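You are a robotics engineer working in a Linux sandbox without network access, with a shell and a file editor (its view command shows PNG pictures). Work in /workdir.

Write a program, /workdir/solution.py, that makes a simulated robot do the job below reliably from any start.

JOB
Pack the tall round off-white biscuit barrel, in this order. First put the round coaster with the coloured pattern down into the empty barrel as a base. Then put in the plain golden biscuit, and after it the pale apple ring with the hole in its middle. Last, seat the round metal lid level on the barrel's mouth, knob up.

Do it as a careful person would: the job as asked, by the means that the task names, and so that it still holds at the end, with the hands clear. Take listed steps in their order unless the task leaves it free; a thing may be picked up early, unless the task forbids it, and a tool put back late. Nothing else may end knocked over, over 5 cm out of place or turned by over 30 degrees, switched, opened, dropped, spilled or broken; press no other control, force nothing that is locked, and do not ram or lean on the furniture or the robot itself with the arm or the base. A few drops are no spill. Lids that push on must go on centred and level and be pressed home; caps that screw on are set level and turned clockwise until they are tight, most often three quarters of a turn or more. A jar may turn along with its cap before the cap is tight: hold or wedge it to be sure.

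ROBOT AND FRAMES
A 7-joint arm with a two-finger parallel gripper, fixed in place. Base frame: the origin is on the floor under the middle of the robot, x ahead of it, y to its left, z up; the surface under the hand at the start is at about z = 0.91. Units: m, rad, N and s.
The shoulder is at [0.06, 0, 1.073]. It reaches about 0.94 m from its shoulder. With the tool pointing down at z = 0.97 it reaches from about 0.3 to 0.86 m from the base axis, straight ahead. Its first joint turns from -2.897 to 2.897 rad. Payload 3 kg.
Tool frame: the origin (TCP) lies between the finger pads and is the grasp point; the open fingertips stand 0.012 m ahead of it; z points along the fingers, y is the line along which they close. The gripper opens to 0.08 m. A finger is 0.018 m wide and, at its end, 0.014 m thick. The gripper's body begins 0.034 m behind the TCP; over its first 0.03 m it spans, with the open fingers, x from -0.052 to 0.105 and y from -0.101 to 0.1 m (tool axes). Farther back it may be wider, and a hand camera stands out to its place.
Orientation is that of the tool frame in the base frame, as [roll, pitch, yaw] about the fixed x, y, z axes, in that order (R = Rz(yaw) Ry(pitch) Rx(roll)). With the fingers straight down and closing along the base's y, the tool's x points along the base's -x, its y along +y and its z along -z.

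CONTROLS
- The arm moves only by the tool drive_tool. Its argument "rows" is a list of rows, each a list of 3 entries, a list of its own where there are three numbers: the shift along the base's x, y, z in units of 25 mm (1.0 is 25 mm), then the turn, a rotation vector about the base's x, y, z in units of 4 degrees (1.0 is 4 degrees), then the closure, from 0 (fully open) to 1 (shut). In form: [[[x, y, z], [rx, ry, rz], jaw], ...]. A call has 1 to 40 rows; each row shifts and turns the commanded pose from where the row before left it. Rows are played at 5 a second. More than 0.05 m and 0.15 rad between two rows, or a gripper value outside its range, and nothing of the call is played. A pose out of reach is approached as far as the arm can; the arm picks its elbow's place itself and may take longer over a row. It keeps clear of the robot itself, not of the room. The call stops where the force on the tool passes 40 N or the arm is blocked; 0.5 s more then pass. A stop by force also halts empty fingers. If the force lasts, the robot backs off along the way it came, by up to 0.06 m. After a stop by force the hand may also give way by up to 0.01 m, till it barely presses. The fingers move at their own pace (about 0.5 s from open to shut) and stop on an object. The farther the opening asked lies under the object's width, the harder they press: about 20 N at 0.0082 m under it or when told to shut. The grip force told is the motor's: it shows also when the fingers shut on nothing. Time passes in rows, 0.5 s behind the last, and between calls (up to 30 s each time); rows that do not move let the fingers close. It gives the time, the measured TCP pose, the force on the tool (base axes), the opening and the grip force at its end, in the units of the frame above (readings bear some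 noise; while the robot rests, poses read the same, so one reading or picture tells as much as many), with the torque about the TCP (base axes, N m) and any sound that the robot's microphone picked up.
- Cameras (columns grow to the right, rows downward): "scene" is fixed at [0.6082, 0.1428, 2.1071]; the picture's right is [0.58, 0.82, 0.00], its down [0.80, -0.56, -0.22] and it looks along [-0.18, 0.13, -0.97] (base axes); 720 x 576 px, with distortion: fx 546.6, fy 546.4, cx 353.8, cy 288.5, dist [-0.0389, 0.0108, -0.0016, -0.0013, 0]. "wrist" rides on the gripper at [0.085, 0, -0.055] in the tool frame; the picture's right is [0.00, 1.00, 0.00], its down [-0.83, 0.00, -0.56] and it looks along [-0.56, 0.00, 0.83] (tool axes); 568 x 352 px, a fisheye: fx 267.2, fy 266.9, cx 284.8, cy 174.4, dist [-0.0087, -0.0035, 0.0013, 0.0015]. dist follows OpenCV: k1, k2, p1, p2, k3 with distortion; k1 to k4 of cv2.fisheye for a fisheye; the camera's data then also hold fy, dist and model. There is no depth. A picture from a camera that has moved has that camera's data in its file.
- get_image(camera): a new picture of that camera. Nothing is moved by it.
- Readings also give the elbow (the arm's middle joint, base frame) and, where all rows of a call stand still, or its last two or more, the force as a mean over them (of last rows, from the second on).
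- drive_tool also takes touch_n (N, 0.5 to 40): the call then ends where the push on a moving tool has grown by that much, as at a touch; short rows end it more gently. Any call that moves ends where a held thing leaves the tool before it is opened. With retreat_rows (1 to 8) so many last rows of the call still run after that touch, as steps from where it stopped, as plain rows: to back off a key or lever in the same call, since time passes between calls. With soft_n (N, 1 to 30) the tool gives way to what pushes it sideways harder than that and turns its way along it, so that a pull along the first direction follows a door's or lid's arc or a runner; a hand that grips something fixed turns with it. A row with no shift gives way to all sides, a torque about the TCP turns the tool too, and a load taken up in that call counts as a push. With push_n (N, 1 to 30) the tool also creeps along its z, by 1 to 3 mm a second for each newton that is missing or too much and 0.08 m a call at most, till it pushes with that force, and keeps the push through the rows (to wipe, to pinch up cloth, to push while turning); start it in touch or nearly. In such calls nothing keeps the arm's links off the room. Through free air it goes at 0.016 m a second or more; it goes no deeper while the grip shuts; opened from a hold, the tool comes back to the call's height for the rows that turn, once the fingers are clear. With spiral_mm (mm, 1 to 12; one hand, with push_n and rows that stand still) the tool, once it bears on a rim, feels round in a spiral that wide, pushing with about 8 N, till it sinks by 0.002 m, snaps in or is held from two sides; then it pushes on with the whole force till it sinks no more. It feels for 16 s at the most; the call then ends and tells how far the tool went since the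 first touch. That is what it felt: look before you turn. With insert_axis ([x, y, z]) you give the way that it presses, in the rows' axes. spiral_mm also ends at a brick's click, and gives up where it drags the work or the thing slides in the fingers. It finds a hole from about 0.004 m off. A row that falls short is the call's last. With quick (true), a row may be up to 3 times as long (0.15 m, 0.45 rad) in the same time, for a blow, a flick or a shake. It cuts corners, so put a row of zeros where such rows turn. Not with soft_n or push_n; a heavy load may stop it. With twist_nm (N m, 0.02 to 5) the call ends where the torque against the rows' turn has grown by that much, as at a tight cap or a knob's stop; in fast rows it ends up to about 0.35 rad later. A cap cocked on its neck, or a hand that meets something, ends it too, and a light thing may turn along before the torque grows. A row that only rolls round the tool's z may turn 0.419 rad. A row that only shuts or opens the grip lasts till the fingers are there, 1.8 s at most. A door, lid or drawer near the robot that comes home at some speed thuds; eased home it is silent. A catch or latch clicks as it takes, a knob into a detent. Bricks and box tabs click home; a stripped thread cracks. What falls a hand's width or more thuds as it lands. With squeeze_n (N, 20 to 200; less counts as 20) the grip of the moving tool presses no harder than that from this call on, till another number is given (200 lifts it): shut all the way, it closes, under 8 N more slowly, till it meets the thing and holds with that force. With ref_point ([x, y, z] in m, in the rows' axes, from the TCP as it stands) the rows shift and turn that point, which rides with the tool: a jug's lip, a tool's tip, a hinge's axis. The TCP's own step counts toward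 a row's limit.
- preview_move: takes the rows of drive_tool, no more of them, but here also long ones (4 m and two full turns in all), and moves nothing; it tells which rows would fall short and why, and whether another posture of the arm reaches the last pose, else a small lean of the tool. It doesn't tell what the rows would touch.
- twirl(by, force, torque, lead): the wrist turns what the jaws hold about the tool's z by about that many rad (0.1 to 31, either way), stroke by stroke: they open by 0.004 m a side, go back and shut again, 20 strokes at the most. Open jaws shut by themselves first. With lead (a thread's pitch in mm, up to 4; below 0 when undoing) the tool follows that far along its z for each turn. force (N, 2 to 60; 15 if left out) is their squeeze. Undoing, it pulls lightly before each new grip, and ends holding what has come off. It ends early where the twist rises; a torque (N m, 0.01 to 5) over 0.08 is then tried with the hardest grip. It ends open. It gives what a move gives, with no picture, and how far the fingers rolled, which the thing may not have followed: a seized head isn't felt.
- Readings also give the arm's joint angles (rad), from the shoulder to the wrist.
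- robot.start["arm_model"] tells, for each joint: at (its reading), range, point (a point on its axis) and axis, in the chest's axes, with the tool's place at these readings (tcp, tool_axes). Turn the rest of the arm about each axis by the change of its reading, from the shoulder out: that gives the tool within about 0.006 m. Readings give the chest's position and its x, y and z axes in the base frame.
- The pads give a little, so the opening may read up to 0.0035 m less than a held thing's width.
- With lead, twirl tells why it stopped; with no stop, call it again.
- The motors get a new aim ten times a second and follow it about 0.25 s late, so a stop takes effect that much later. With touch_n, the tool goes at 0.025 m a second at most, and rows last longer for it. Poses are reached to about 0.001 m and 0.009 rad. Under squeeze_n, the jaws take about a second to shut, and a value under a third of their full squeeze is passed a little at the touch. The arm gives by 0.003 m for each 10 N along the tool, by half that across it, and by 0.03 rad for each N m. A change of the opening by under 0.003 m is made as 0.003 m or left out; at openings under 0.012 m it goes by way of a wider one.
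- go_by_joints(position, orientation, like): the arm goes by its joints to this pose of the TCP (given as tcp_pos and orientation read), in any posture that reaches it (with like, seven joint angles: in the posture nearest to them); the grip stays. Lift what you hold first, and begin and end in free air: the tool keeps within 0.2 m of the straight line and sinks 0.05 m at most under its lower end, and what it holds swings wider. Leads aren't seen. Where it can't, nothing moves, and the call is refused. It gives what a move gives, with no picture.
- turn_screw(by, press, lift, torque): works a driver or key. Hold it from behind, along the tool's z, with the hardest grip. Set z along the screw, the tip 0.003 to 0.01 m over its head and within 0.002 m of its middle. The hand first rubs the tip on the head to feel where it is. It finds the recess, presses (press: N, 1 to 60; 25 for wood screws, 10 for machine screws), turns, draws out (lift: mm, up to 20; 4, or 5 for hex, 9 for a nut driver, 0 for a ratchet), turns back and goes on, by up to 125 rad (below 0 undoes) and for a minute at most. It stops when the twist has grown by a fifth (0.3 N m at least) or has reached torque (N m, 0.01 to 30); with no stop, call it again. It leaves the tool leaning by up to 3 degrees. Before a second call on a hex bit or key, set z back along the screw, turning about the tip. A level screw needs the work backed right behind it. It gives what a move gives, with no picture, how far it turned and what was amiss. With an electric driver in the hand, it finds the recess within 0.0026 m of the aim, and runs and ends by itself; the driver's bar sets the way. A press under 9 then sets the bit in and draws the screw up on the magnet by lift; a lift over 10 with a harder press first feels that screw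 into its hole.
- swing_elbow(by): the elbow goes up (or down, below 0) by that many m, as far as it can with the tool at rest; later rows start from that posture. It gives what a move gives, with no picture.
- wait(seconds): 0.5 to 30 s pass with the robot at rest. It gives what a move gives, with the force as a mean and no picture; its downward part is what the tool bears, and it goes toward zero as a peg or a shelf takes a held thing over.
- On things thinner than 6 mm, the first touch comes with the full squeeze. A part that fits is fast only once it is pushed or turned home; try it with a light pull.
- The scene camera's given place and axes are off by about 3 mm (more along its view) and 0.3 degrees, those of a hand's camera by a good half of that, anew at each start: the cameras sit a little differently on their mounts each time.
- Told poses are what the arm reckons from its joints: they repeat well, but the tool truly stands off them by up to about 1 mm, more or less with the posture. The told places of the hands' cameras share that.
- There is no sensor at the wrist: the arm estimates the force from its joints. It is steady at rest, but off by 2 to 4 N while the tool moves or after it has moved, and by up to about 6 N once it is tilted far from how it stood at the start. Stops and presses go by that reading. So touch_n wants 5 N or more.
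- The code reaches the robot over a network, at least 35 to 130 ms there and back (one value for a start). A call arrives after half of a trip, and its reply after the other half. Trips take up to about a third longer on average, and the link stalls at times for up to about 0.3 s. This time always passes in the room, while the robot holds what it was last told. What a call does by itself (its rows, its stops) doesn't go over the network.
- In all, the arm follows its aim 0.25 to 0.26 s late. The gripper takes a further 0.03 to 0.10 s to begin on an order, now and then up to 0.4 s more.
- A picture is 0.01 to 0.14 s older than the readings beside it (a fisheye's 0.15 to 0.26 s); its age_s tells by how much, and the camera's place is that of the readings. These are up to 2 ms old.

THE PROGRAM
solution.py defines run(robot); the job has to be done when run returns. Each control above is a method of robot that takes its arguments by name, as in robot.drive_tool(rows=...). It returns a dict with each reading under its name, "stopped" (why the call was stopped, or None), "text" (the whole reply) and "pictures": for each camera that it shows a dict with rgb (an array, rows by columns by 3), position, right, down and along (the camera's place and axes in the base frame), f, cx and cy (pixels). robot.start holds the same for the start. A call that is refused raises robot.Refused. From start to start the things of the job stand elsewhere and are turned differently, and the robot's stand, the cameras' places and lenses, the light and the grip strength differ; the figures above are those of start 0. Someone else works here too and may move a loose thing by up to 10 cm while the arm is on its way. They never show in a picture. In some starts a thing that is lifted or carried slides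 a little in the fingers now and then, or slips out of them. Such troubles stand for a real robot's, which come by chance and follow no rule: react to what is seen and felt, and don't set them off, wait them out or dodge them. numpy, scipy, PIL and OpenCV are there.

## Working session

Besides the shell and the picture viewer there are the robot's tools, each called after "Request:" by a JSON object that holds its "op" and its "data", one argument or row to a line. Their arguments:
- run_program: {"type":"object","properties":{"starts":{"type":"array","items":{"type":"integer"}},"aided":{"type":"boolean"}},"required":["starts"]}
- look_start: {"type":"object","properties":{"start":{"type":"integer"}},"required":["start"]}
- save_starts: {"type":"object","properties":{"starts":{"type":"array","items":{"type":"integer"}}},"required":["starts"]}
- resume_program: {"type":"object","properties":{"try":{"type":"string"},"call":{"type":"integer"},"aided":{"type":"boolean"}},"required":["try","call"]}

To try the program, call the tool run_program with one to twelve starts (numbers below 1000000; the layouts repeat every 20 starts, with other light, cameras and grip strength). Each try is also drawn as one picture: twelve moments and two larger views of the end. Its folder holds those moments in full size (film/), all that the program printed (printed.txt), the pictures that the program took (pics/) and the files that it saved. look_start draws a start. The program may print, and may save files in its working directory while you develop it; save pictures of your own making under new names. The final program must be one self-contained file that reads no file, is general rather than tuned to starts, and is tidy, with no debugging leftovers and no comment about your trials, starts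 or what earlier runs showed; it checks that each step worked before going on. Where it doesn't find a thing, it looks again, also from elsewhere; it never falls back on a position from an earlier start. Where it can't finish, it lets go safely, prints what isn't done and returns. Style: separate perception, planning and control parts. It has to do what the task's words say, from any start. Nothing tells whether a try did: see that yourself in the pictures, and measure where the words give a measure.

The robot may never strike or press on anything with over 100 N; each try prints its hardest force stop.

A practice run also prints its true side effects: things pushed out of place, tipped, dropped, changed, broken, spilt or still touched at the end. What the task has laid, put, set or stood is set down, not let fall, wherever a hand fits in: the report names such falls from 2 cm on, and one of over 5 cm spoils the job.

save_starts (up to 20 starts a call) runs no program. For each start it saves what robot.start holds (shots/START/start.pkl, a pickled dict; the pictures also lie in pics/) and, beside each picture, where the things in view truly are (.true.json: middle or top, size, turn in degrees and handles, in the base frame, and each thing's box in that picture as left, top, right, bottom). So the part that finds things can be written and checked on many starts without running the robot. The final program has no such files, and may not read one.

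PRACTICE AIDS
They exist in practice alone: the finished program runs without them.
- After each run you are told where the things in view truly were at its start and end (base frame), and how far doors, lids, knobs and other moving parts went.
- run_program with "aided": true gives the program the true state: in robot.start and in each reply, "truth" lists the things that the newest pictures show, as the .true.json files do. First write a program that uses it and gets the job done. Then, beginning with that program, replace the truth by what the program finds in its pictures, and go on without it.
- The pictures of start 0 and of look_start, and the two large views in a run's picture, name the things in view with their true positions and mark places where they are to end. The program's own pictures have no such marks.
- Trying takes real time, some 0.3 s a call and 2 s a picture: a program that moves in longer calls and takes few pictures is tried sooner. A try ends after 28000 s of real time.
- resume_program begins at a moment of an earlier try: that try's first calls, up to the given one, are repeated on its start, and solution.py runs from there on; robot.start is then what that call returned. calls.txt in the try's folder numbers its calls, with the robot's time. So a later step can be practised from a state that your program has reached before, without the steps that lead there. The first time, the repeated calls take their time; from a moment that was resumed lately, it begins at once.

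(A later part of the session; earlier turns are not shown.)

```bash
cd /workdir; cat dev/build.sh; wc -l dev/p*.py; cat dev/p0*.py; cat dev/p2*.py
```

```text
#!/bin/bash
cd /workdir/dev
if [ "$1" = final ]; then cat p0.py p1.py p2.py p3.py p4.py > ../solution.py; else cat p0.py p1.py p2.py p3.py p4.py dbg.py > ../solution.py; fi
python3 -m py_compile ../solution.py && rm -rf ../__pycache__
  137 dev/p0.py
  525 dev/p1.py
  297 dev/p2.py
  130 dev/p3.py
  462 dev/p4.py
 1551 total
"""Pack the biscuit barrel: coaster, biscuit, apple ring, then the lid.

The coaster is wider than the jaws, so it is drawn part way over the counter's
edge and pinched by its faces. The hand does not fit into the barrel, so each
thing is let go as deep inside the mouth as the fingers reach.

Parts: measures and poses, perception, planning, control, the job's steps.
All places are in the robot's base frame, in metres and radians.
"""
import copy
from dataclasses import dataclass, replace

import cv2
import numpy as np
from scipy import ndimage
from scipy.spatial.transform import Rotation

# =============================================================================
# Measures and poses
# =============================================================================

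COUNTER_Z = 0.91
UP = np.array([0.0, 0.0, 1.0])


@dataclass(frozen=True)
class Shape:
    """An upright cylinder: its radius, and its side's span above its foot."""
    name: str
    radius: float
    low: float
    high: float


COASTER = Shape("coaster", 0.046, 0.0, 0.006)
BISCUIT = Shape("biscuit", 0.0303, 0.0, 0.008)
RING = Shape("apple ring", 0.034, 0.0, 0.008)
LID = Shape("lid", 0.0765, 0.008, 0.026)
BARREL = Shape("barrel", 0.074, 0.0, 0.18)
THINGS = (LID, BARREL, COASTER, BISCUIT, RING)
FOOD = {BISCUIT: 0.0014, RING: 0.005}    # the jaws close this far under its width

KNOB = Shape("knob", 0.013, LID.high, 0.048)
ON_RIM = Shape("room taken by food that stands on its rim", 0.048, 0.0, 0.075)
BARREL_WALL = 0.0013
BARREL_FLOOR_Z = COUNTER_Z + 0.004
RIM_Z = COUNTER_Z + BARREL.high
SEATED_TOP_Z = RIM_Z + LID.high - LID.low

JAW_SPAN = 0.08
FINGERTIP = 0.012
FINGERS_DOWN = np.diag([-1.0, 1.0, -1.0])


def bearing(angle):
    """Level unit vector(s) at the given angle(s) from the base's x."""
    angle = np.asarray(angle, float)
    return np.stack([np.cos(angle), np.sin(angle), np.zeros_like(angle)], -1)


def angle_of(vector):
    return float(np.arctan2(vector[1], vector[0]))


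def at_height(point, z):
    return np.array([point[0], point[1], z])


def gap(a, b):
    """Level distance between two points."""
    return float(np.hypot(a[0] - b[0], a[1] - b[1]))


def unit(vector):
    return vector / np.linalg.norm(vector)


def turn(rotvec):
    return Rotation.from_rotvec(rotvec).as_matrix()


@dataclass(frozen=True)
class Pose:
    """A pose of the hand.

    With no lean the fingers point down and the hand camera looks along
    `heading`. `lean` is a level vector: the fingers swing towards it by its
    length. The heading is kept unwrapped, so blends respect the wrist's range.
    """
    point: np.ndarray
    heading: float
    lean: np.ndarray

    @property
    def axes(self):
        return turn(np.cross(self.lean, UP)) @ turn(self.heading * UP) @ FINGERS_DOWN

    @classmethod
    def from_axes(cls, point, axes):
        z = axes[:, 2]
        sideways = np.hypot(z[0], z[1])
        lean = at_height(z, 0.0) * np.arctan2(sideways, -z[2]) / max(sideways, 1e-9)
        upright = turn(np.cross(lean, UP)).T @ axes
        return cls(np.array(point, float), wrist_heading(angle_of(-upright[:, 0]), point), lean)

    def at(self, point):
        return replace(self, point=np.array(point, float))

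    def shifted(self, offset):
        return self.at(self.point + offset)

    def raised(self, z):
        return self.at(at_height(self.point, z))

    def blend(self, other, share):
        return Pose(self.point + share * (other.point - self.point),
                    self.heading + share * (other.heading - self.heading),
                    self.lean + share * (other.lean - self.lean))

    def carry(self, local):
        """Base-frame places of points given in the tool frame."""
        return np.asarray(local) @ self.axes.T + self.point

    def local(self, points):
        return (np.asarray(points) - self.point) @ self.axes


def wrist_heading(heading, point):
    """The heading, unwrapped into the one turn that the wrist's range lies in."""
    middle = angle_of(point) + np.pi / 4
    return middle + (heading - middle + np.pi) % (2 * np.pi) - np.pi


def box_corners(x, y, z):
    return np.array([[a, b, c] for a in x for b in y for c in z])


# =============================================================================
# Planning
# =============================================================================

CLEAR_Z = RIM_Z + 0.015
TRAVEL_Z = RIM_Z + 0.04
COASTER_CARRY_Z = RIM_Z + 0.108
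LOOK_Z = RIM_Z + 0.14
CLUTTER_Z = COUNTER_Z + 0.12
MARGIN = 0.025
TOO_TIGHT = 2.0

# A wall cupboard overhangs the counter: depth and height from which it and
# its handles are in the wrist's way.
OVERHEAD = ((0.25, 1.40), (0.215, 1.455))

SHOULDER = np.array([0.06, 0.0, 1.073])
ARM_REACH = 0.7
WRIST_BACK, WRIST_OFFSET, WRIST_RADIUS = 0.207, 0.088, 0.05
WRIST_TOP = circle([0.0, 0.0, -0.287], 0.047, 12)
BODY_BACK = 0.034

PERCH_DEPTH = 0.013     # the coaster's middle behind the edge, for the pinch
PINCH_TILT = 0.05
PRESS_OPENING, PINCH_OPENING = 0.016, 0.04
CARRY_LEAN, DROP_LEAN = 0.44, 0.26


def lattice(*spans):
    lines = [np.linspace(low, high, int((high - low) / 0.02) + 2) for low, high in spans]
    return np.stack(np.meshgrid(*lines), -1).reshape(-1, 3)


HAND_BODY = np.vstack([lattice((-0.022, 0.022), (-0.101, 0.101), (-0.125, -BODY_BACK)),
                       lattice((-0.052, 0.035), (-0.02, 0.02), (-0.145, -0.048)),
                       lattice((0.035, 0.105), (-0.025, 0.025), (-0.11, -BODY_BACK))])


def wrist_joint(pose):
    """Place and axis of the joint that pitches the hand."""
    along = pose.axes[:, 2]
    behind = pose.point - WRIST_BACK * along
    axis = unit(np.cross(at_height(behind - SHOULDER, 0.0), along))
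    return behind - WRIST_OFFSET * np.cross(along, axis), axis


def overreach(pose):
    return float(np.linalg.norm(wrist_joint(pose)[0] - SHOULDER)) - ARM_REACH


def arm_balls(pose):
    """Middles and radii of balls that cover the hand's body and the wrist."""
    joint, axis = wrist_joint(pose)
    wrist = np.vstack([pose.carry([[0, 0, -back] for back in (0.15, 0.18, 0.21)]),
                       joint + np.outer([0.0, 0.04, 0.08], axis)])
    return (np.vstack([pose.carry(HAND_BODY), wrist]),
            np.r_[np.zeros(len(HAND_BODY)), np.full(len(wrist), WRIST_RADIUS)])


def finger_balls(pose, opening):
    """Middles and radius of balls that cover the fingertips and the knuckles."""
    joints = ((opening / 2 + 0.007, 0.003), (opening / 2 + 0.018, -0.024))
    return pose.carry([[0, sign * y, z] for sign in (-1, 1) for y, z in joints]), 0.011


def apart(a, b):
    """About how far the ends of the hand's body are from each other in two poses."""
    return gap(a.point, b.point) + 0.1 * np.linalg.norm(np.cross(a.axes[:, 1], b.axes[:, 1]))


def outside(a, b):
    """Signed distance to the corner region in which both a and b are negative."""
    return np.hypot(np.maximum(a, 0), np.maximum(b, 0)) + np.minimum(np.maximum(a, b), 0)


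def shortfall(clearances, margin=MARGIN):
    """Cost of a clearance: 0 beyond the margin, 1 at a touch."""
    return max(0.0, 1 - float(np.min(clearances)) / margin) ** 2


class Room:
    """The counter, the things' feet, other bodies' outlines, and poses that proved blocked."""

    def __init__(self, edge):
        self.edge = edge
        self.places = {}
        self.clutter = None
        self.blocked = []

    def headroom(self, pose):
        top = pose.carry(WRIST_TOP)
        return min(outside(depth - self.edge.depth(top), z - top[:, 2]).min() for depth, z in OVERHEAD)

    def ducked(self, pose):
        """The pose, leaning just enough to keep the wrist in reach and clear of the cupboard."""
        for extra in np.arange(0.0, 0.7, 0.02):
            leaning = replace(pose, lean=pose.lean + extra * self.edge.inward)
            if self.headroom(leaning) > 0 and overreach(leaning) <= 0:
                break
        return leaning

    def passing(self, pose, z):
        """The pose at height z above the given one, or as near there as the arm gets."""
        return self.ducked(within_reach(pose.raised(z)))

    def route(self, start, goal, bends=3):
        """Poses that lead to the goal, leaning where the straight way would graze the cupboard."""
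        worst = min((start.blend(goal, share) for share in np.linspace(0.05, 0.95, 19)), key=self.headroom)
        if not bends or self.headroom(worst) > -0.003:
            return [goal]
        via = self.ducked(worst)
        return self.route(start, via, bends - 1) + self.route(via, goal, bends - 1)

    def crowding(self, points, radii, besides, margin=MARGIN):
        """Cost of balls coming near the clutter or any thing but `besides`."""
        height = points[:, 2]
        cost = 2 * shortfall(outside(self.clutter.distance(points), height - CLUTTER_Z) - radii, margin)
        for shape, foot in self.places.items():
            if shape is not besides:
                off = np.linalg.norm(points[:, :2] - foot[:2], axis=1)
                for part in (shape, KNOB) if shape is LID else (shape,):
                    clearances = outside(off - part.radius, height - foot[2] - part.high) - radii
                    cost += (4 if shape is BARREL else 0.5) * shortfall(clearances, margin)
        return cost

    def tightness(self, pose, opening, shape):
        """How hard it is to get the hand down to the pose, past all but the thing that it works on."""
        top = self.passing(pose, max(pose.point[2], CLEAR_Z))
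        shares = (0.0, 0.35, 0.7) if gap(top.point, pose.point) > 0 else (0.0,)
        return (max(self.crowding(*arm_balls(pose.blend(top, share)), shape) for share in shares)
                + self.crowding(*finger_balls(pose, opening), shape, 0.01)
                + 2 * shortfall(0.02 - overreach(pose), 0.02)
                + sum(2 * shortfall(apart(pose, other), 0.08) for other in self.blocked))

    def cost(self, pose, opening, shape):
        """How awkward the pose is for working on the given thing."""
        points, radii = arm_balls(pose)
        return (self.tightness(pose, opening, shape)
                + shortfall(outside(-self.edge.depth(points), points[:, 2] - COUNTER_Z) - radii, 0.015)
                + 2 * shortfall(self.headroom(pose), 0.01)
                + 0.05 * (pose.heading - angle_of(pose.point)) ** 2
                + 3 * pose.lean @ pose.lean)


def upright_poses(point, lean):
    """Poses at the point for all headings, each leaning along its own heading."""
    headings = angle_of(point) + np.radians(np.arange(-100, 181, 10))
    return [Pose(point, heading, lean * bearing(heading)) for heading in headings]


def tips_on(point, lean):
    """The tool's place at which the fingertips rest on the given point."""
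    return point + (FINGERTIP * np.cos(lean) + 0.009 * abs(np.sin(lean))) * UP


def lean_of(pose):
    return float(pose.lean @ bearing(pose.heading))


def plan_look(room, place, slant=0.0):
    """A pose from which the hand camera overlooks the place."""
    heading = room.edge.angle + slant
    point = at_height(place, LOOK_Z) - 0.02 * bearing(heading)
    point -= max(room.edge.depth(point) - 0.15, 0.0) * room.edge.inward
    pose = Pose(point, wrist_heading(heading, point), np.zeros(3))
    return within_reach(pose)


def within_reach(pose):
    while overreach(pose) > 0:
        pose = pose.shifted(-0.01 * unit(at_height(pose.point - SHOULDER, 0.0)))
    return pose


def plan_survey(room):
    """Poses before the counter from which the hand camera sees all of it."""
    edge = room.edge
    for side in (0.0, -0.35, 0.3):
        point = edge.point(-0.06, side, LOOK_Z + 0.04)
        yield within_reach(Pose(point, wrist_heading(edge.angle, point), np.zeros(3)))


def plan_grip(room, shape):
    """The pose at which the open fingers stand on the counter round a flat thing."""
    poses = [pose for lean in np.arange(-0.1, 0.56, 0.05)
             for pose in upright_poses(tips_on(room.places[shape], lean), lean)]
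    return min(poses, key=lambda pose: room.cost(pose, JAW_SPAN, shape))


def plan_pinch(room, coaster, slant):
    """The pose that takes the overhanging coaster by its faces, fingers level."""
    along = bearing(room.edge.angle - slant)
    heading = wrist_heading(room.edge.angle + np.pi / 2 - slant, coaster)
    middle = coaster - max(room.edge.depth(coaster) - PERCH_DEPTH, 0.0) * room.edge.inward
    pose = Pose(middle + 0.007 * UP, heading, (np.pi / 2 - PINCH_TILT) * along)
    return pose.shifted(-0.036 * along + 0.010 * pose.axes[:, 0])


def pinch_slant(room, coaster):
    """The fingers come from the left, the more so the nearer the robot's body is."""
    return float(np.interp(room.edge.side(coaster), [0.04, 0.14], np.radians([50, 35])))


def plan_press(room, shape, spot, way, opening, offsets):
    """The pose in which the fingers press on the spot and can slide the thing along the way.

    `offsets` are the places along the jaws' line that may bear on the spot.
    """
    poses = [pose.shifted(-offset * pose.axes[:, 1]) for lean in np.arange(0.0, 0.61, 0.1)
             for pose in upright_poses(tips_on(spot + shape.high * UP, lean), lean) for offset in offsets]
    return min(poses, key=lambda pose: max(room.cost(pose.shifted(share * way), opening, shape)
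                                           for share in (0.0, 0.5, 1.0)))


def plan_perch(room):
    """The pose that presses on the coaster, and the way from there to the edge."""
    edge, coaster = room.edge, room.places[COASTER]

    def cost(perch):
        track = np.linspace(coaster, perch, 12) + 0.003 * UP
        flat = sum(shortfall(np.linalg.norm(track - foot, axis=1) - COASTER.radius - shape.radius, 0.015)
                   for shape, foot in room.places.items() if shape is not COASTER)
        hand = arm_balls(plan_pinch(room, perch, pinch_slant(room, perch)))
        return (flat + room.crowding(track + 0.01 * UP, COASTER.radius, COASTER, 0.015)
                + room.crowding(*hand, COASTER) + gap(perch, coaster) + 3 * max(0.12 - edge.side(perch), 0))

    way = min(edge.point(PERCH_DEPTH, edge.side(coaster) + np.arange(-0.1, 0.21, 0.01)), key=cost) - coaster
    return plan_press(room, COASTER, coaster + 0.016 * edge.inward, way, PRESS_OPENING, [0.0]), way


def plan_rake(room, shape):
    """The pose in which one finger reaches a thing in a corner, and the way into the open."""
    foot = room.places[shape]

    def cost(way):
        return (sum(room.crowding(foot[None] + share * way, shape.radius, shape, 0.1) for share in (0.3, 1.0))
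                + 4 * shortfall(room.edge.depth(foot + way) - shape.radius, 0.02))

    way = min(0.06 * bearing(np.arange(0.0, 2 * np.pi, 0.2)), key=cost)
    spot, finger = foot + (shape.radius - 0.013) * unit(way), JAW_SPAN / 2 + 0.007
    return plan_press(room, shape, spot, way, JAW_SPAN, [-finger, finger]), way


def plan_tip(room, shape, foot, normal):
    """The pose of the shut fingers beside a thing on its rim, and the way that tips it over."""
    def cost(way):
        lying = foot + shape.radius * unit(way)
        return (room.crowding(np.array([foot - 0.7 * way, lying]), shape.radius, shape)
                + 4 * shortfall(room.edge.depth(lying) - shape.radius, 0.05))

    way = min(0.06 * normal, -0.06 * normal, key=cost)
    return plan_press(room, shape, foot - 0.7 * way + shape.radius * UP, way, 0.0, [0.0]), way


def plan_drop(room, shape, lean):
    """The pose over the barrel's mouth, and the deepest one inside it.

    The coaster hangs edge down with a lean, so that it falls over onto its back.
    The other things are let go about level, at the lean that they were gripped with.
    """
    edge, barrel = room.edge, room.places[BARREL]
    if shape is COASTER:
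        heading = wrist_heading(edge.angle + np.pi / 2, barrel)
        over = Pose(at_height(barrel - 0.010 * edge.left, COASTER_CARRY_Z), heading, CARRY_LEAN * edge.inward)
        inside = Pose(over.point + 0.008 * edge.inward, heading, DROP_LEAN * edge.inward)
    else:
        heading = wrist_heading(edge.angle, barrel)
        over = inside = Pose(at_height(barrel, TRAVEL_Z), heading, np.clip(lean, 0.0, 0.25) * edge.inward)
    inside = room.ducked(inside.raised(RIM_Z))
    rise = (BARREL.radius + 0.008) * np.tan(np.linalg.norm(inside.lean))
    return room.ducked(over), inside.raised(RIM_Z - BODY_BACK + 0.004 + rise)


def plan_view_inside(room):
    """The pose from which the hand camera sees the barrel's whole floor."""
    point = at_height(room.places[BARREL], TRAVEL_Z) + 0.04 * room.edge.left
    return room.ducked(Pose(point, wrist_heading(room.edge.angle + np.pi / 2, point), np.zeros(3)))


def plan_lid(room, leans=np.arange(0.0, 0.56, 0.05)):
    """The pose at the lid's knob and the pose over the barrel, with one lean for both."""
    def cost(pose):
        return room.cost(pose, JAW_SPAN, LID)

    tops = room.places[LID] + LID.high * UP, at_height(room.places[BARREL], RIM_Z + LID.high + 0.026)
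    plans = [[min(upright_poses(tips_on(top, lean), lean), key=cost) for top in tops] for lean in leans]
    return min(plans, key=lambda plan: sum(map(cost, plan)))


def plan_seat(pose, lid, middle):
    """The pose in which the held lid lies level on the rim round `middle`."""
    top, normal = lid
    levelling = turn(np.cross(normal, UP))
    point = at_height(middle, SEATED_TOP_Z) - levelling @ (top - pose.point)
    return Pose.from_axes(point, levelling @ pose.axes)
```

```bash
cd /workdir; cat dev/p3*.py; cat dev/x11.py
```

```text
# =============================================================================
# Control
# =============================================================================

ROW_SHIFT, ROW_TURN, MOST_ROWS = 0.025, np.radians(4), 40
FAST, SLOW, CREEP = 0.035, 0.008, 0.002     # metres per row
LEAST_SQUEEZE, FULL_SQUEEZE = 20, 200
LEAST_HOLD = 2.5                            # newtons


class Setback(Exception):
    """A step did not go as planned; it may be tried again."""


@dataclass(frozen=True)
class Load:
    """A held thing: the pose and opening at the grip, and its body in the tool frame."""
    shape: Shape
    taken_at: Pose
    width: float
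    points: np.ndarray


class Arm:
    """The arm and gripper, and the thing that they hold."""

    def __init__(self, robot):
        self.robot = robot
        self.jaw = 0.0
        self.load = None
        self._note(robot.start)

    def _note(self, reply):
        axes = Rotation.from_euler("xyz", reply["orientation"]).as_matrix()
        self.pose = Pose.from_axes(reply["tcp_pos"], axes)
        self.width, self.squeeze = reply["width"], reply["gripper_force"]
        return reply["stopped"]

    def _drive(self, rows, **options):
        for first in range(0, len(rows), MOST_ROWS):
            try:
                stopped = self._note(self.robot.drive_tool(rows=rows[first:first + MOST_ROWS], **options))
            except self.robot.Refused as refusal:
                raise Setback(f"a move was refused ({refusal})") from refusal
            if stopped:
                return stopped
        return None

    def _rows(self, legs):
        path = [self.pose]
        for goal, pace in legs:
            start = path[-1]
            swing = abs(goal.heading - start.heading) + np.linalg.norm(goal.lean - start.lean)
            count = int(max(np.linalg.norm(goal.point - start.point) / pace, swing / 0.12)) + 1
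            path += [start.blend(goal, (k + 1) / count) for k in range(count)]
        return [[((b.point - a.point) / ROW_SHIFT).tolist(),
                 (Rotation.from_matrix(b.axes @ a.axes.T).as_rotvec() / ROW_TURN).tolist(), self.jaw]
                for a, b in zip(path, path[1:])]

    def stroke(self, legs, **options):
        """Go through several goals, each at its own pace, without a halt."""
        stopped = self._drive(self._rows(legs), **options)
        self.check_load()
        if stopped:
            raise Setback("the arm was stopped on its way")

    def move(self, goal, pace=FAST, **options):
        self.stroke([(goal, pace)], **options)

    def feel(self, goal, force, pace=CREEP):
        """Go towards the goal until the hand meets something; tell whether it did."""
        stopped = self._drive(self._rows([(goal, pace)]), touch_n=force)
        self.check_load()
        return stopped is not None

    def _work_jaws(self, **options):
        self._drive([[[0, 0, 0], [0, 0, 0], self.jaw]] * (3 if self.jaw < 1 else 5), **options)

    def _set_jaws(self, opening, **options):
        self.jaw = float(np.clip(1 - opening / JAW_SPAN, 0.0, 1.0))
        self._work_jaws(**options)

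    def open(self, opening=JAW_SPAN):
        self.load = None
        self._set_jaws(opening)

    def grip(self, shape, foot, width):
        """Close on the thing and check that the jaws stop at about the given width.

        Food is closed on in steps, and only until it is lightly held.
        """
        if shape in FOOD:
            for opening in width + np.array([0.003, -FOOD[shape], -FOOD[shape] - 0.0031]):
                self._set_jaws(opening, squeeze_n=LEAST_SQUEEZE)
                if self.squeeze > LEAST_HOLD:
                    break
        else:
            self._set_jaws(0.0, squeeze_n=FULL_SQUEEZE)
        if self.squeeze < LEAST_HOLD or not max(width - 0.008, 0.002) < self.width < width + 0.005:
            raise Setback(f"the jaws did not get hold of the {shape.name}")
        self.load = Load(shape, self.pose, self.width, self.pose.local(body_points(shape, foot)))

    def _holds_load(self):
        return self.width > 0.5 * self.load.width and self.squeeze > 0.6 * LEAST_HOLD

    def check_load(self):
        """Make sure of the hold. Slack jaws are shut again, as the thing may still lie between them."""
        if not self.load or self._holds_load():
            return
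        self._work_jaws()
        if not self._holds_load():
            name = self.load.shape.name
            self.open()
            raise Setback(f"the {name} slipped out of the fingers")

    def clear_height(self, pose):
        """The height at which the hand, turned as in the pose, and its load clear the barrel."""
        if not self.load:
            return CLEAR_Z
        return RIM_Z + 0.028 - (self.load.points @ pose.axes[2]).min()

    def look(self, camera="wrist"):
        view = View(self.robot.get_image(camera=camera)["pictures"][camera])
        if camera == "wrist":
            view.hide_hand(self.pose, self.width)
            if self.load and self.load.shape is not LID:
                view.hide(self.pose.carry(self.load.points))
        return view



def run(robot):
    spy=Spy(robot); job=Job(spy); arm=job.arm
    try:
        arm.open(); job.take_stock(); room=job.room; room.places.pop(RING,None); job.lifted.add(RING)
        job.floor=job.read_floor(); a=arm.pose
        for name in ('old','new'):
            job.travel(a); b=room.passing(a,1.27)
            for via in ([b] if name=='old' else room.route(arm.pose,b)):
                hit=arm.feel(via,5,SLOW)
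                if hit: break
            print(name,'touch',hit,arm.pose.point,room.headroom(arm.pose))
        print(persevere(job.pack,RING),persevere(job.close_barrel)); persevere(job.stand_clear)
    finally:
        open('log.txt', 'w').write('\n'.join(_LOG) + '\n'); pickle.dump(_META, open('meta.pkl', 'wb'))
```

```bash
cd /workdir; cat dev/p4*.py
```

```text
# =============================================================================
# The job
# =============================================================================

ATTEMPTS = 12


class Missing(Setback):
    """A thing is nowhere to be seen on the counter."""


class Job:
    def __init__(self, robot):
        self.arm = Arm(robot)
        self.room = None
        self.floor = None
        self.lifted = set()
        self.released = set()
        self.gauge = None
        self.over_mouth = None

    # ---- getting about -------------------------------------------------------

    def pass_over(self, pose, z):
        """Go to height z above the pose, keeping under the cupboard all the way."""
        route = self.room.route(self.arm.pose, self.room.passing(pose, z))
        self.arm.stroke([(via, FAST) for via in route])

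    def travel(self, goal):
        """Rise, then go over everything on the counter to the goal, or to above it."""
        arm = self.arm
        level = max(goal.point[2], TRAVEL_Z, arm.clear_height(goal))
        for z in (arm.clear_height(arm.pose), level):
            if arm.pose.point[2] < z - 0.005:
                self.pass_over(arm.pose, z)
        self.pass_over(goal, level)

    def descend(self, goal):
        """Come down on the goal from above, stopping at any touch."""
        self.travel(goal)
        self.pass_over(goal, CLEAR_Z)
        if self.arm.feel(goal, 8, SLOW):
            self.room.blocked.append(goal)
            raise Setback("the hand met something on its way down")

    # ---- keeping track of things ---------------------------------------------

    def search(self, view, shape, near=None):
        """The thing's foot on the counter, or None.

        What lies in the barrel does not count, and the lid looks like the barrel's floor.
        """
        places, other = self.room.places, LID if shape is BARREL else BARREL
        if other in places:
            view = view.without([body_points(other, places[other])])
        return find_thing(view, shape, self.room.edge, near)

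    def follow(self, view, shape, last):
        """The thing's foot at or round the place where it last was, or None."""
        foot = confirm_thing(view, shape, last, 0.012)
        return self.search(view, shape, last) if foot is None else foot

    def take_stock(self):
        """Find the counter's edge and, roughly, whatever shows of the things."""
        view = self.arm.look("scene")
        edge = find_edge(view) or find_edge(self.arm.look())
        if edge is None:
            pose = self.arm.pose
            self.arm.move(replace(pose, point=turn(0.4 * UP) @ pose.point, heading=pose.heading + 0.4))
            raise Setback("the counter's edge is not in sight")
        self.room = Room(edge)
        for shape in THINGS:
            foot = self.search(view, shape)
            if foot is not None:
                self.room.places[shape] = foot

    def overlook(self, shape, place, slant):
        """Look down on the place; note the thing and its surroundings if it is there."""
        room = self.room
        self.travel(plan_look(room, place, slant))
        view = self.arm.look()
        for other, last in room.places.items():
            foot = self.follow(view, other, last)
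            if foot is not None and gap(foot, last) > 0.015:
                room.places[other] = foot
        foot = self.search(view, shape, place)
        if foot is None:
            return None
        room.places[shape] = foot
        room.clutter = Clutter(view, room.edge, foot, room.places)
        return view

    def hints(self, shape):
        """Places at which the thing may be: where it was, then wherever it shows."""
        if shape in self.room.places:
            yield self.room.places.pop(shape)
        for pose in plan_survey(self.room):
            for camera in ("wrist", "scene"):
                self.travel(pose)
                foot = self.search(self.arm.look(camera), shape)
                if foot is not None:
                    yield foot

    def locate(self, shape, slants=(0.0, 1.0, -1.0)):
        for place in self.hints(shape):
            for slant in slants:
                view = self.overlook(shape, place, slant)
                if view:
                    return view
        raise Missing(f"the {shape.name} is not to be seen on the counter")

    def recheck(self, shape, tolerance):
        """Make sure, from where the hand is, that the thing is still at its noted place."""
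        expected = self.room.places[shape]
        view = self.arm.look()
        foot = confirm_thing(view, shape, expected)
        if foot is None or gap(foot, expected) > tolerance:
            raise Setback(f"the {shape.name} is no longer where it was")
        self.room.places[shape] = foot
        return view

    def centre_over_barrel(self, plan):
        """Go to the pose that `plan` gives for the barrel's place, until that place holds."""
        places = self.room.places
        if BARREL not in places:
            self.locate(BARREL)
        for _ in range(5):
            self.travel(plan())
            view, expected = self.arm.look(), places[BARREL]
            foot = self.follow(view, BARREL, expected)
            if foot is None:
                self.locate(BARREL)
                continue
            places[BARREL] = foot
            if gap(foot, expected) < 0.004:
                return view
        raise Setback("the barrel's place is unclear")

    # ---- taking and leaving --------------------------------------------------

    def hover_over(self, shape, pose, height, opening):
        """Come down to just over the pose, which goes with the thing's place; return it made exact."""
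        arm = self.arm
        self.travel(pose)
        if abs(arm.width - opening) > 0.003:
            arm.open(opening)
        self.descend(pose.shifted((height + 0.018) * UP))
        planned = self.room.places[shape]
        self.recheck(shape, 0.01)
        pose = pose.shifted(self.room.places[shape] - planned)
        arm.move(pose.shifted((height + 0.008) * UP), SLOW)
        return pose

    def touch_down(self, shape, pose, height, opening):
        """Set the fingertips down at the pose, beside or on a part of the given height."""
        pose = self.hover_over(shape, pose, height, opening)
        touched = self.arm.feel(pose.shifted(-0.008 * UP), 5, CREEP / 2)
        if not touched or abs(self.arm.pose.point[2] - pose.point[2]) > 0.0045:
            raise Setback(f"the fingers did not come to rest as expected at the {shape.name}")
        self.recheck(shape, 0.006)

    def drag_coaster(self, pose, way):
        arm, places = self.arm, self.room.places
        self.touch_down(COASTER, pose, 0.0, PRESS_OPENING)
        places[COASTER] = places[COASTER] + way
        arm.move(arm.pose.shifted(way), SLOW, push_n=6)
        arm.move(arm.pose.shifted(0.02 * UP), SLOW)

    def rake(self, shape):
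        """Draw a flat thing into the open with one fingertip, stroking a little lower until it follows."""
        arm, places = self.arm, self.room.places
        pose, way = plan_rake(self.room, shape)
        pose, foot = self.hover_over(shape, pose, 0.0, JAW_SPAN), places[shape]
        over = pose.shifted(0.012 * UP)
        for height in np.arange(0.004, -0.003, -0.0008):
            low = pose.shifted(height * UP)
            arm.stroke([(low, CREEP / 2), (low.shifted(way), SLOW), (over.shifted(way), SLOW), (over, SLOW)])
            seen = confirm_thing(arm.look(), shape, foot)
            if seen is None or gap(seen, foot) > 0.01:
                places[shape] = foot + way
                return
        raise Setback(f"the {shape.name} does not follow the fingertip")

    def tip_over(self, shape):
        """Lay the thing flat if it has come to stand on its rim."""
        arm, room = self.arm, self.room
        known, views = [body_points(*thing) for thing in room.places.items()], []
        for pose in plan_survey(room):
            self.travel(pose)
            views.append(arm.look().without(known))
        upright = find_upright(views, shape, room.edge)
        if upright is None:
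            return
        foot, normal = upright
        self.travel(plan_look(room, foot))
        room.clutter = Clutter(arm.look(), room.edge, foot, {**room.places, ON_RIM: foot})
        pose, way = plan_tip(room, shape, foot, normal)
        arm.open(0.0)
        self.descend(pose)
        arm.feel(pose.shifted(way), 6, SLOW)
        room.places[shape] = foot + shape.radius * unit(way)

    def take_from_above(self, shape, pose, height, width):
        arm = self.arm
        self.touch_down(shape, pose, height, JAW_SPAN)
        arm.move(arm.pose.shifted(0.0015 * UP))
        try:
            arm.grip(shape, self.room.places[shape], width)
        except Setback:
            arm.open()
            raise

    def lift(self):
        shape = self.arm.load.shape
        self.lifted.add(shape)
        del self.room.places[shape]
        self.arm.move(self.arm.pose.shifted(0.03 * UP), SLOW)

    def put_back(self):
        """Set the held thing down where it was taken from."""
        arm, load = self.arm, self.arm.load
        self.travel(load.taken_at)
        arm.feel(load.taken_at.shifted(-0.002 * UP), 7, SLOW)
        self.room.places[load.shape] = at_height(load.taken_at.carry(load.points).mean(0), COUNTER_Z)
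        self.let_go()

    def let_go(self):
        """Open, draw the fingers back along themselves and stand the hand up."""
        arm = self.arm
        sideways = np.linalg.norm(arm.pose.lean) > 1.0
        arm.open(PINCH_OPENING if sideways else JAW_SPAN)
        if sideways:
            arm.move(arm.pose.shifted(-0.05 * unit(arm.pose.lean)), SLOW)
            arm.move(arm.pose.raised(TRAVEL_Z))
            arm.move(replace(arm.pose, lean=np.zeros(3)))

    # ---- the coaster ---------------------------------------------------------

    def perch_coaster(self):
        """Draw the coaster to the counter's edge until it overhangs."""
        room = self.room
        for may_rake in (True, True, True, False, False):
            view = self.locate(COASTER, (1.7, 0.0, -1.5))
            coaster = room.places[COASTER]
            if room.edge.depth(view.position) > 0.01:
                room.edge = fit_edge(view, room.edge, room.edge.side(coaster), 0.2) or room.edge
            if room.edge.depth(coaster) < PERCH_DEPTH + 0.005:
                return
            pose, way = plan_perch(room)
            if may_rake and room.tightness(pose, PRESS_OPENING, COASTER) > TOO_TIGHT:
                self.rake(COASTER)
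            else:
                self.drag_coaster(pose, way)
        raise Setback("the coaster does not follow the fingers to the edge")

    def fetch_coaster(self):
        arm, room = self.arm, self.room
        self.perch_coaster()
        coaster = room.places[COASTER]
        pinch = plan_pinch(room, coaster, pinch_slant(room, coaster))
        before = pinch.shifted(-0.05 * unit(pinch.lean))
        self.travel(replace(before, lean=np.zeros(3)))
        arm.open(PINCH_OPENING)
        try:
            arm.move(before.raised(TRAVEL_Z))
            arm.move(before.shifted(0.06 * UP))
            arm.move(before, SLOW, touch_n=10)
            if arm.feel(pinch, 8, SLOW):
                arm.move(arm.pose.shifted(-0.002 * unit(pinch.lean)))
            arm.grip(COASTER, coaster, COASTER.high)
            self.lift()
            arm.move(arm.pose.raised(COASTER_CARRY_Z))
        except Setback:
            if not arm.load:
                self.let_go()
            raise
        over, _ = plan_drop(room, COASTER, 0.0)
        arm.move(over.at(room.edge.point(0.08, room.edge.side(coaster), COASTER_CARRY_Z)))

    # ---- the steps -----------------------------------------------------------

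    def fetch_flat(self, shape):
        """Take the thing by its rim; rake it out first from where the hand does not fit."""
        room = self.room
        for may_rake in (True, True, True, False):
            self.locate(shape)
            pose = plan_grip(room, shape)
            if not may_rake or room.tightness(pose, JAW_SPAN, shape) < TOO_TIGHT:
                break
            self.rake(shape)
        self.take_from_above(shape, pose, shape.high, 2 * shape.radius)
        self.lift()

    def fetch(self, shape):
        if shape is COASTER:
            self.fetch_coaster()
        else:
            self.fetch_flat(shape)

    def drop_in(self, shape):
        arm, room = self.arm, self.room
        lean = lean_of(arm.load.taken_at)
        self.centre_over_barrel(lambda: plan_drop(room, shape, lean)[0])
        over, inside = plan_drop(room, shape, lean)
        arm.move(over, SLOW)
        arm.feel(inside, 6, SLOW)
        if arm.pose.point[2] > inside.point[2] + 0.008:
            raise Setback(f"the {shape.name} met something at the barrel's mouth")
        self.recheck(BARREL, 0.012)
        arm.open(arm.width + (0.025 if shape is COASTER else 0.008))
        self.released.add(shape)
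        arm.move(inside.raised(CLEAR_Z), SLOW)

    def read_floor(self):
        view = self.centre_over_barrel(lambda: plan_view_inside(self.room))
        return barrel_floor(view, self.room.places[BARREL])

    def has_arrived(self, shape):
        """Whether the barrel's floor shows something new of about the thing's size."""
        floor = self.read_floor()
        if changed_area(self.floor, floor) < 0.3 * np.pi * shape.radius ** 2:
            return False
        self.floor = floor
        return True

    def pack(self, shape):
        if not self.arm.load:
            if self.floor is None:
                self.floor = self.read_floor()
            try:
                self.fetch(shape)
            except Missing:
                if shape in self.lifted and self.has_arrived(shape):
                    return
                if shape in self.released:
                    print(f"The {shape.name} was let go inside the barrel and is nowhere else.")
                    self.floor = None
                    return
                if shape in FOOD:
                    self.tip_over(shape)
                raise
        self.drop_in(shape)
        if not self.has_arrived(shape):
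            raise Setback(f"the {shape.name} does not show inside the barrel")

    # ---- the lid -------------------------------------------------------------

    def gauge_lid(self, guess=None):
        lid = self.gauge.measure(self.arm.look(), self.arm.pose, guess)
        if lid is None:
            raise Setback("the lid is not where it should be")
        return lid

    def fetch_lid(self):
        """Note the barrel's place while nothing hides it, then pick the lid up."""
        arm, room = self.arm, self.room
        if BARREL not in room.places:
            self.locate(BARREL)
        self.locate(LID)
        _, over = plan_lid(room)

        def over_mouth():
            return over.at(at_height(room.places[BARREL], over.point[2]))

        self.centre_over_barrel(over_mouth)
        self.over_mouth = over_mouth()
        self.locate(LID)
        if gap(room.places[BARREL], self.over_mouth.point) > 0.015:
            raise Setback("the barrel is no longer where it was")
        knob, _ = plan_lid(room, [lean_of(over)])
        self.take_from_above(LID, knob, KNOB.high - KNOB.low, 2 * KNOB.radius)
        view = self.recheck(LID, 0.008)
        self.gauge = LidGauge(view, arm.pose, room.places[LID] + LID.high * UP)
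        self.lift()
        self.travel(self.over_mouth)

    def lid_on_barrel(self):
        """The lid, measured from close by, if it lies on the barrel, level or not; else None."""
        arm, room = self.arm, self.room
        self.travel(plan_look(room, self.over_mouth.point))
        lid = find_lid_on_rim(arm.look(), arm.pose, self.gauge, room.edge, self.over_mouth.point)
        if lid is None:
            return None
        self.travel(self.over_mouth.at(lid[0] + 0.045 * UP))
        return self.gauge_lid(lid)

    def retake_lid(self, lid):
        """Lift the lid off the rim by its knob."""
        arm, (top, _) = self.arm, lid
        arm.open(2 * KNOB.radius + 0.02)
        arm.feel(self.over_mouth.at(tips_on(top + 0.002 * UP, lean_of(self.over_mouth))), 5)
        self.gauge_lid(lid)
        arm.grip(LID, top - LID.high * UP, 2 * KNOB.radius)
        arm.move(arm.pose.shifted(0.02 * UP), SLOW)

    def seat_lid(self):
        """Lower the lid into the mouth. Where it rides on the rim, slide it the way it tilts."""
        arm = self.arm
        seat = plan_seat(arm.pose, self.gauge_lid(), self.over_mouth.point)
        arm.move(seat.shifted(0.016 * UP), SLOW)
        if not arm.feel(seat.shifted(-0.008 * UP), 6):
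            raise Setback("the barrel's rim is not under the lid")
        for _ in range(6):
            arm.feel(arm.pose.shifted(-0.01 * UP), 12, CREEP / 2)
            lid = self.gauge_lid()
            if is_seated(lid):
                return
            arm.move(arm.pose.shifted(0.0025 * unit(at_height(lid[1], 0.0))), CREEP / 2)
        raise Setback("the lid does not sink into the barrel's mouth")

    def close_barrel(self):
        arm = self.arm
        if arm.load:
            self.put_back()
        lid = self.lid_on_barrel() if self.gauge else None
        if lid is None:
            self.fetch_lid()
        elif is_seated(lid):
            return
        else:
            self.retake_lid(lid)
        self.seat_lid()
        arm.open()
        arm.move(arm.pose.shifted(-0.035 * arm.pose.axes[:, 2]), SLOW)
        if not is_seated(self.gauge_lid((at_height(self.over_mouth.point, SEATED_TOP_Z), UP))):
            raise Setback("the lid does not lie level on the barrel")

    def stand_clear(self):
        """Set down whatever is still held, and take the hand back from the counter."""
        arm, edge = self.arm, self.room.edge
        if arm.load:
            self.put_back()
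        self.travel(arm.pose.raised(TRAVEL_Z + 0.04))
        self.travel(within_reach(arm.pose.at(edge.point(-0.06, edge.side(arm.pose.point), TRAVEL_Z + 0.06))))


def persevere(step, *arguments):
    """Try the step until it works; tell whether it did."""
    for _ in range(ATTEMPTS):
        try:
            step(*arguments)
            return True
        except Setback as setback:
            print(f"Setback: {setback}.")
    return False


def run(robot):
    job = Job(robot)
    steps = [("find the counter", job.take_stock),
             ("put the coaster into the barrel", job.pack, COASTER),
             ("put in the biscuit", job.pack, BISCUIT),
             ("put in the apple ring", job.pack, RING),
             ("seat the lid", job.close_barrel)]
    while steps and persevere(*steps[0][1:]):
        steps.pop(0)
    if job.room:
        persevere(job.stand_clear)
    if steps:
        print("Not done: " + "; ".join(step[0] for step in steps) + ".")
    else:
        print("The barrel is packed and closed.")
```

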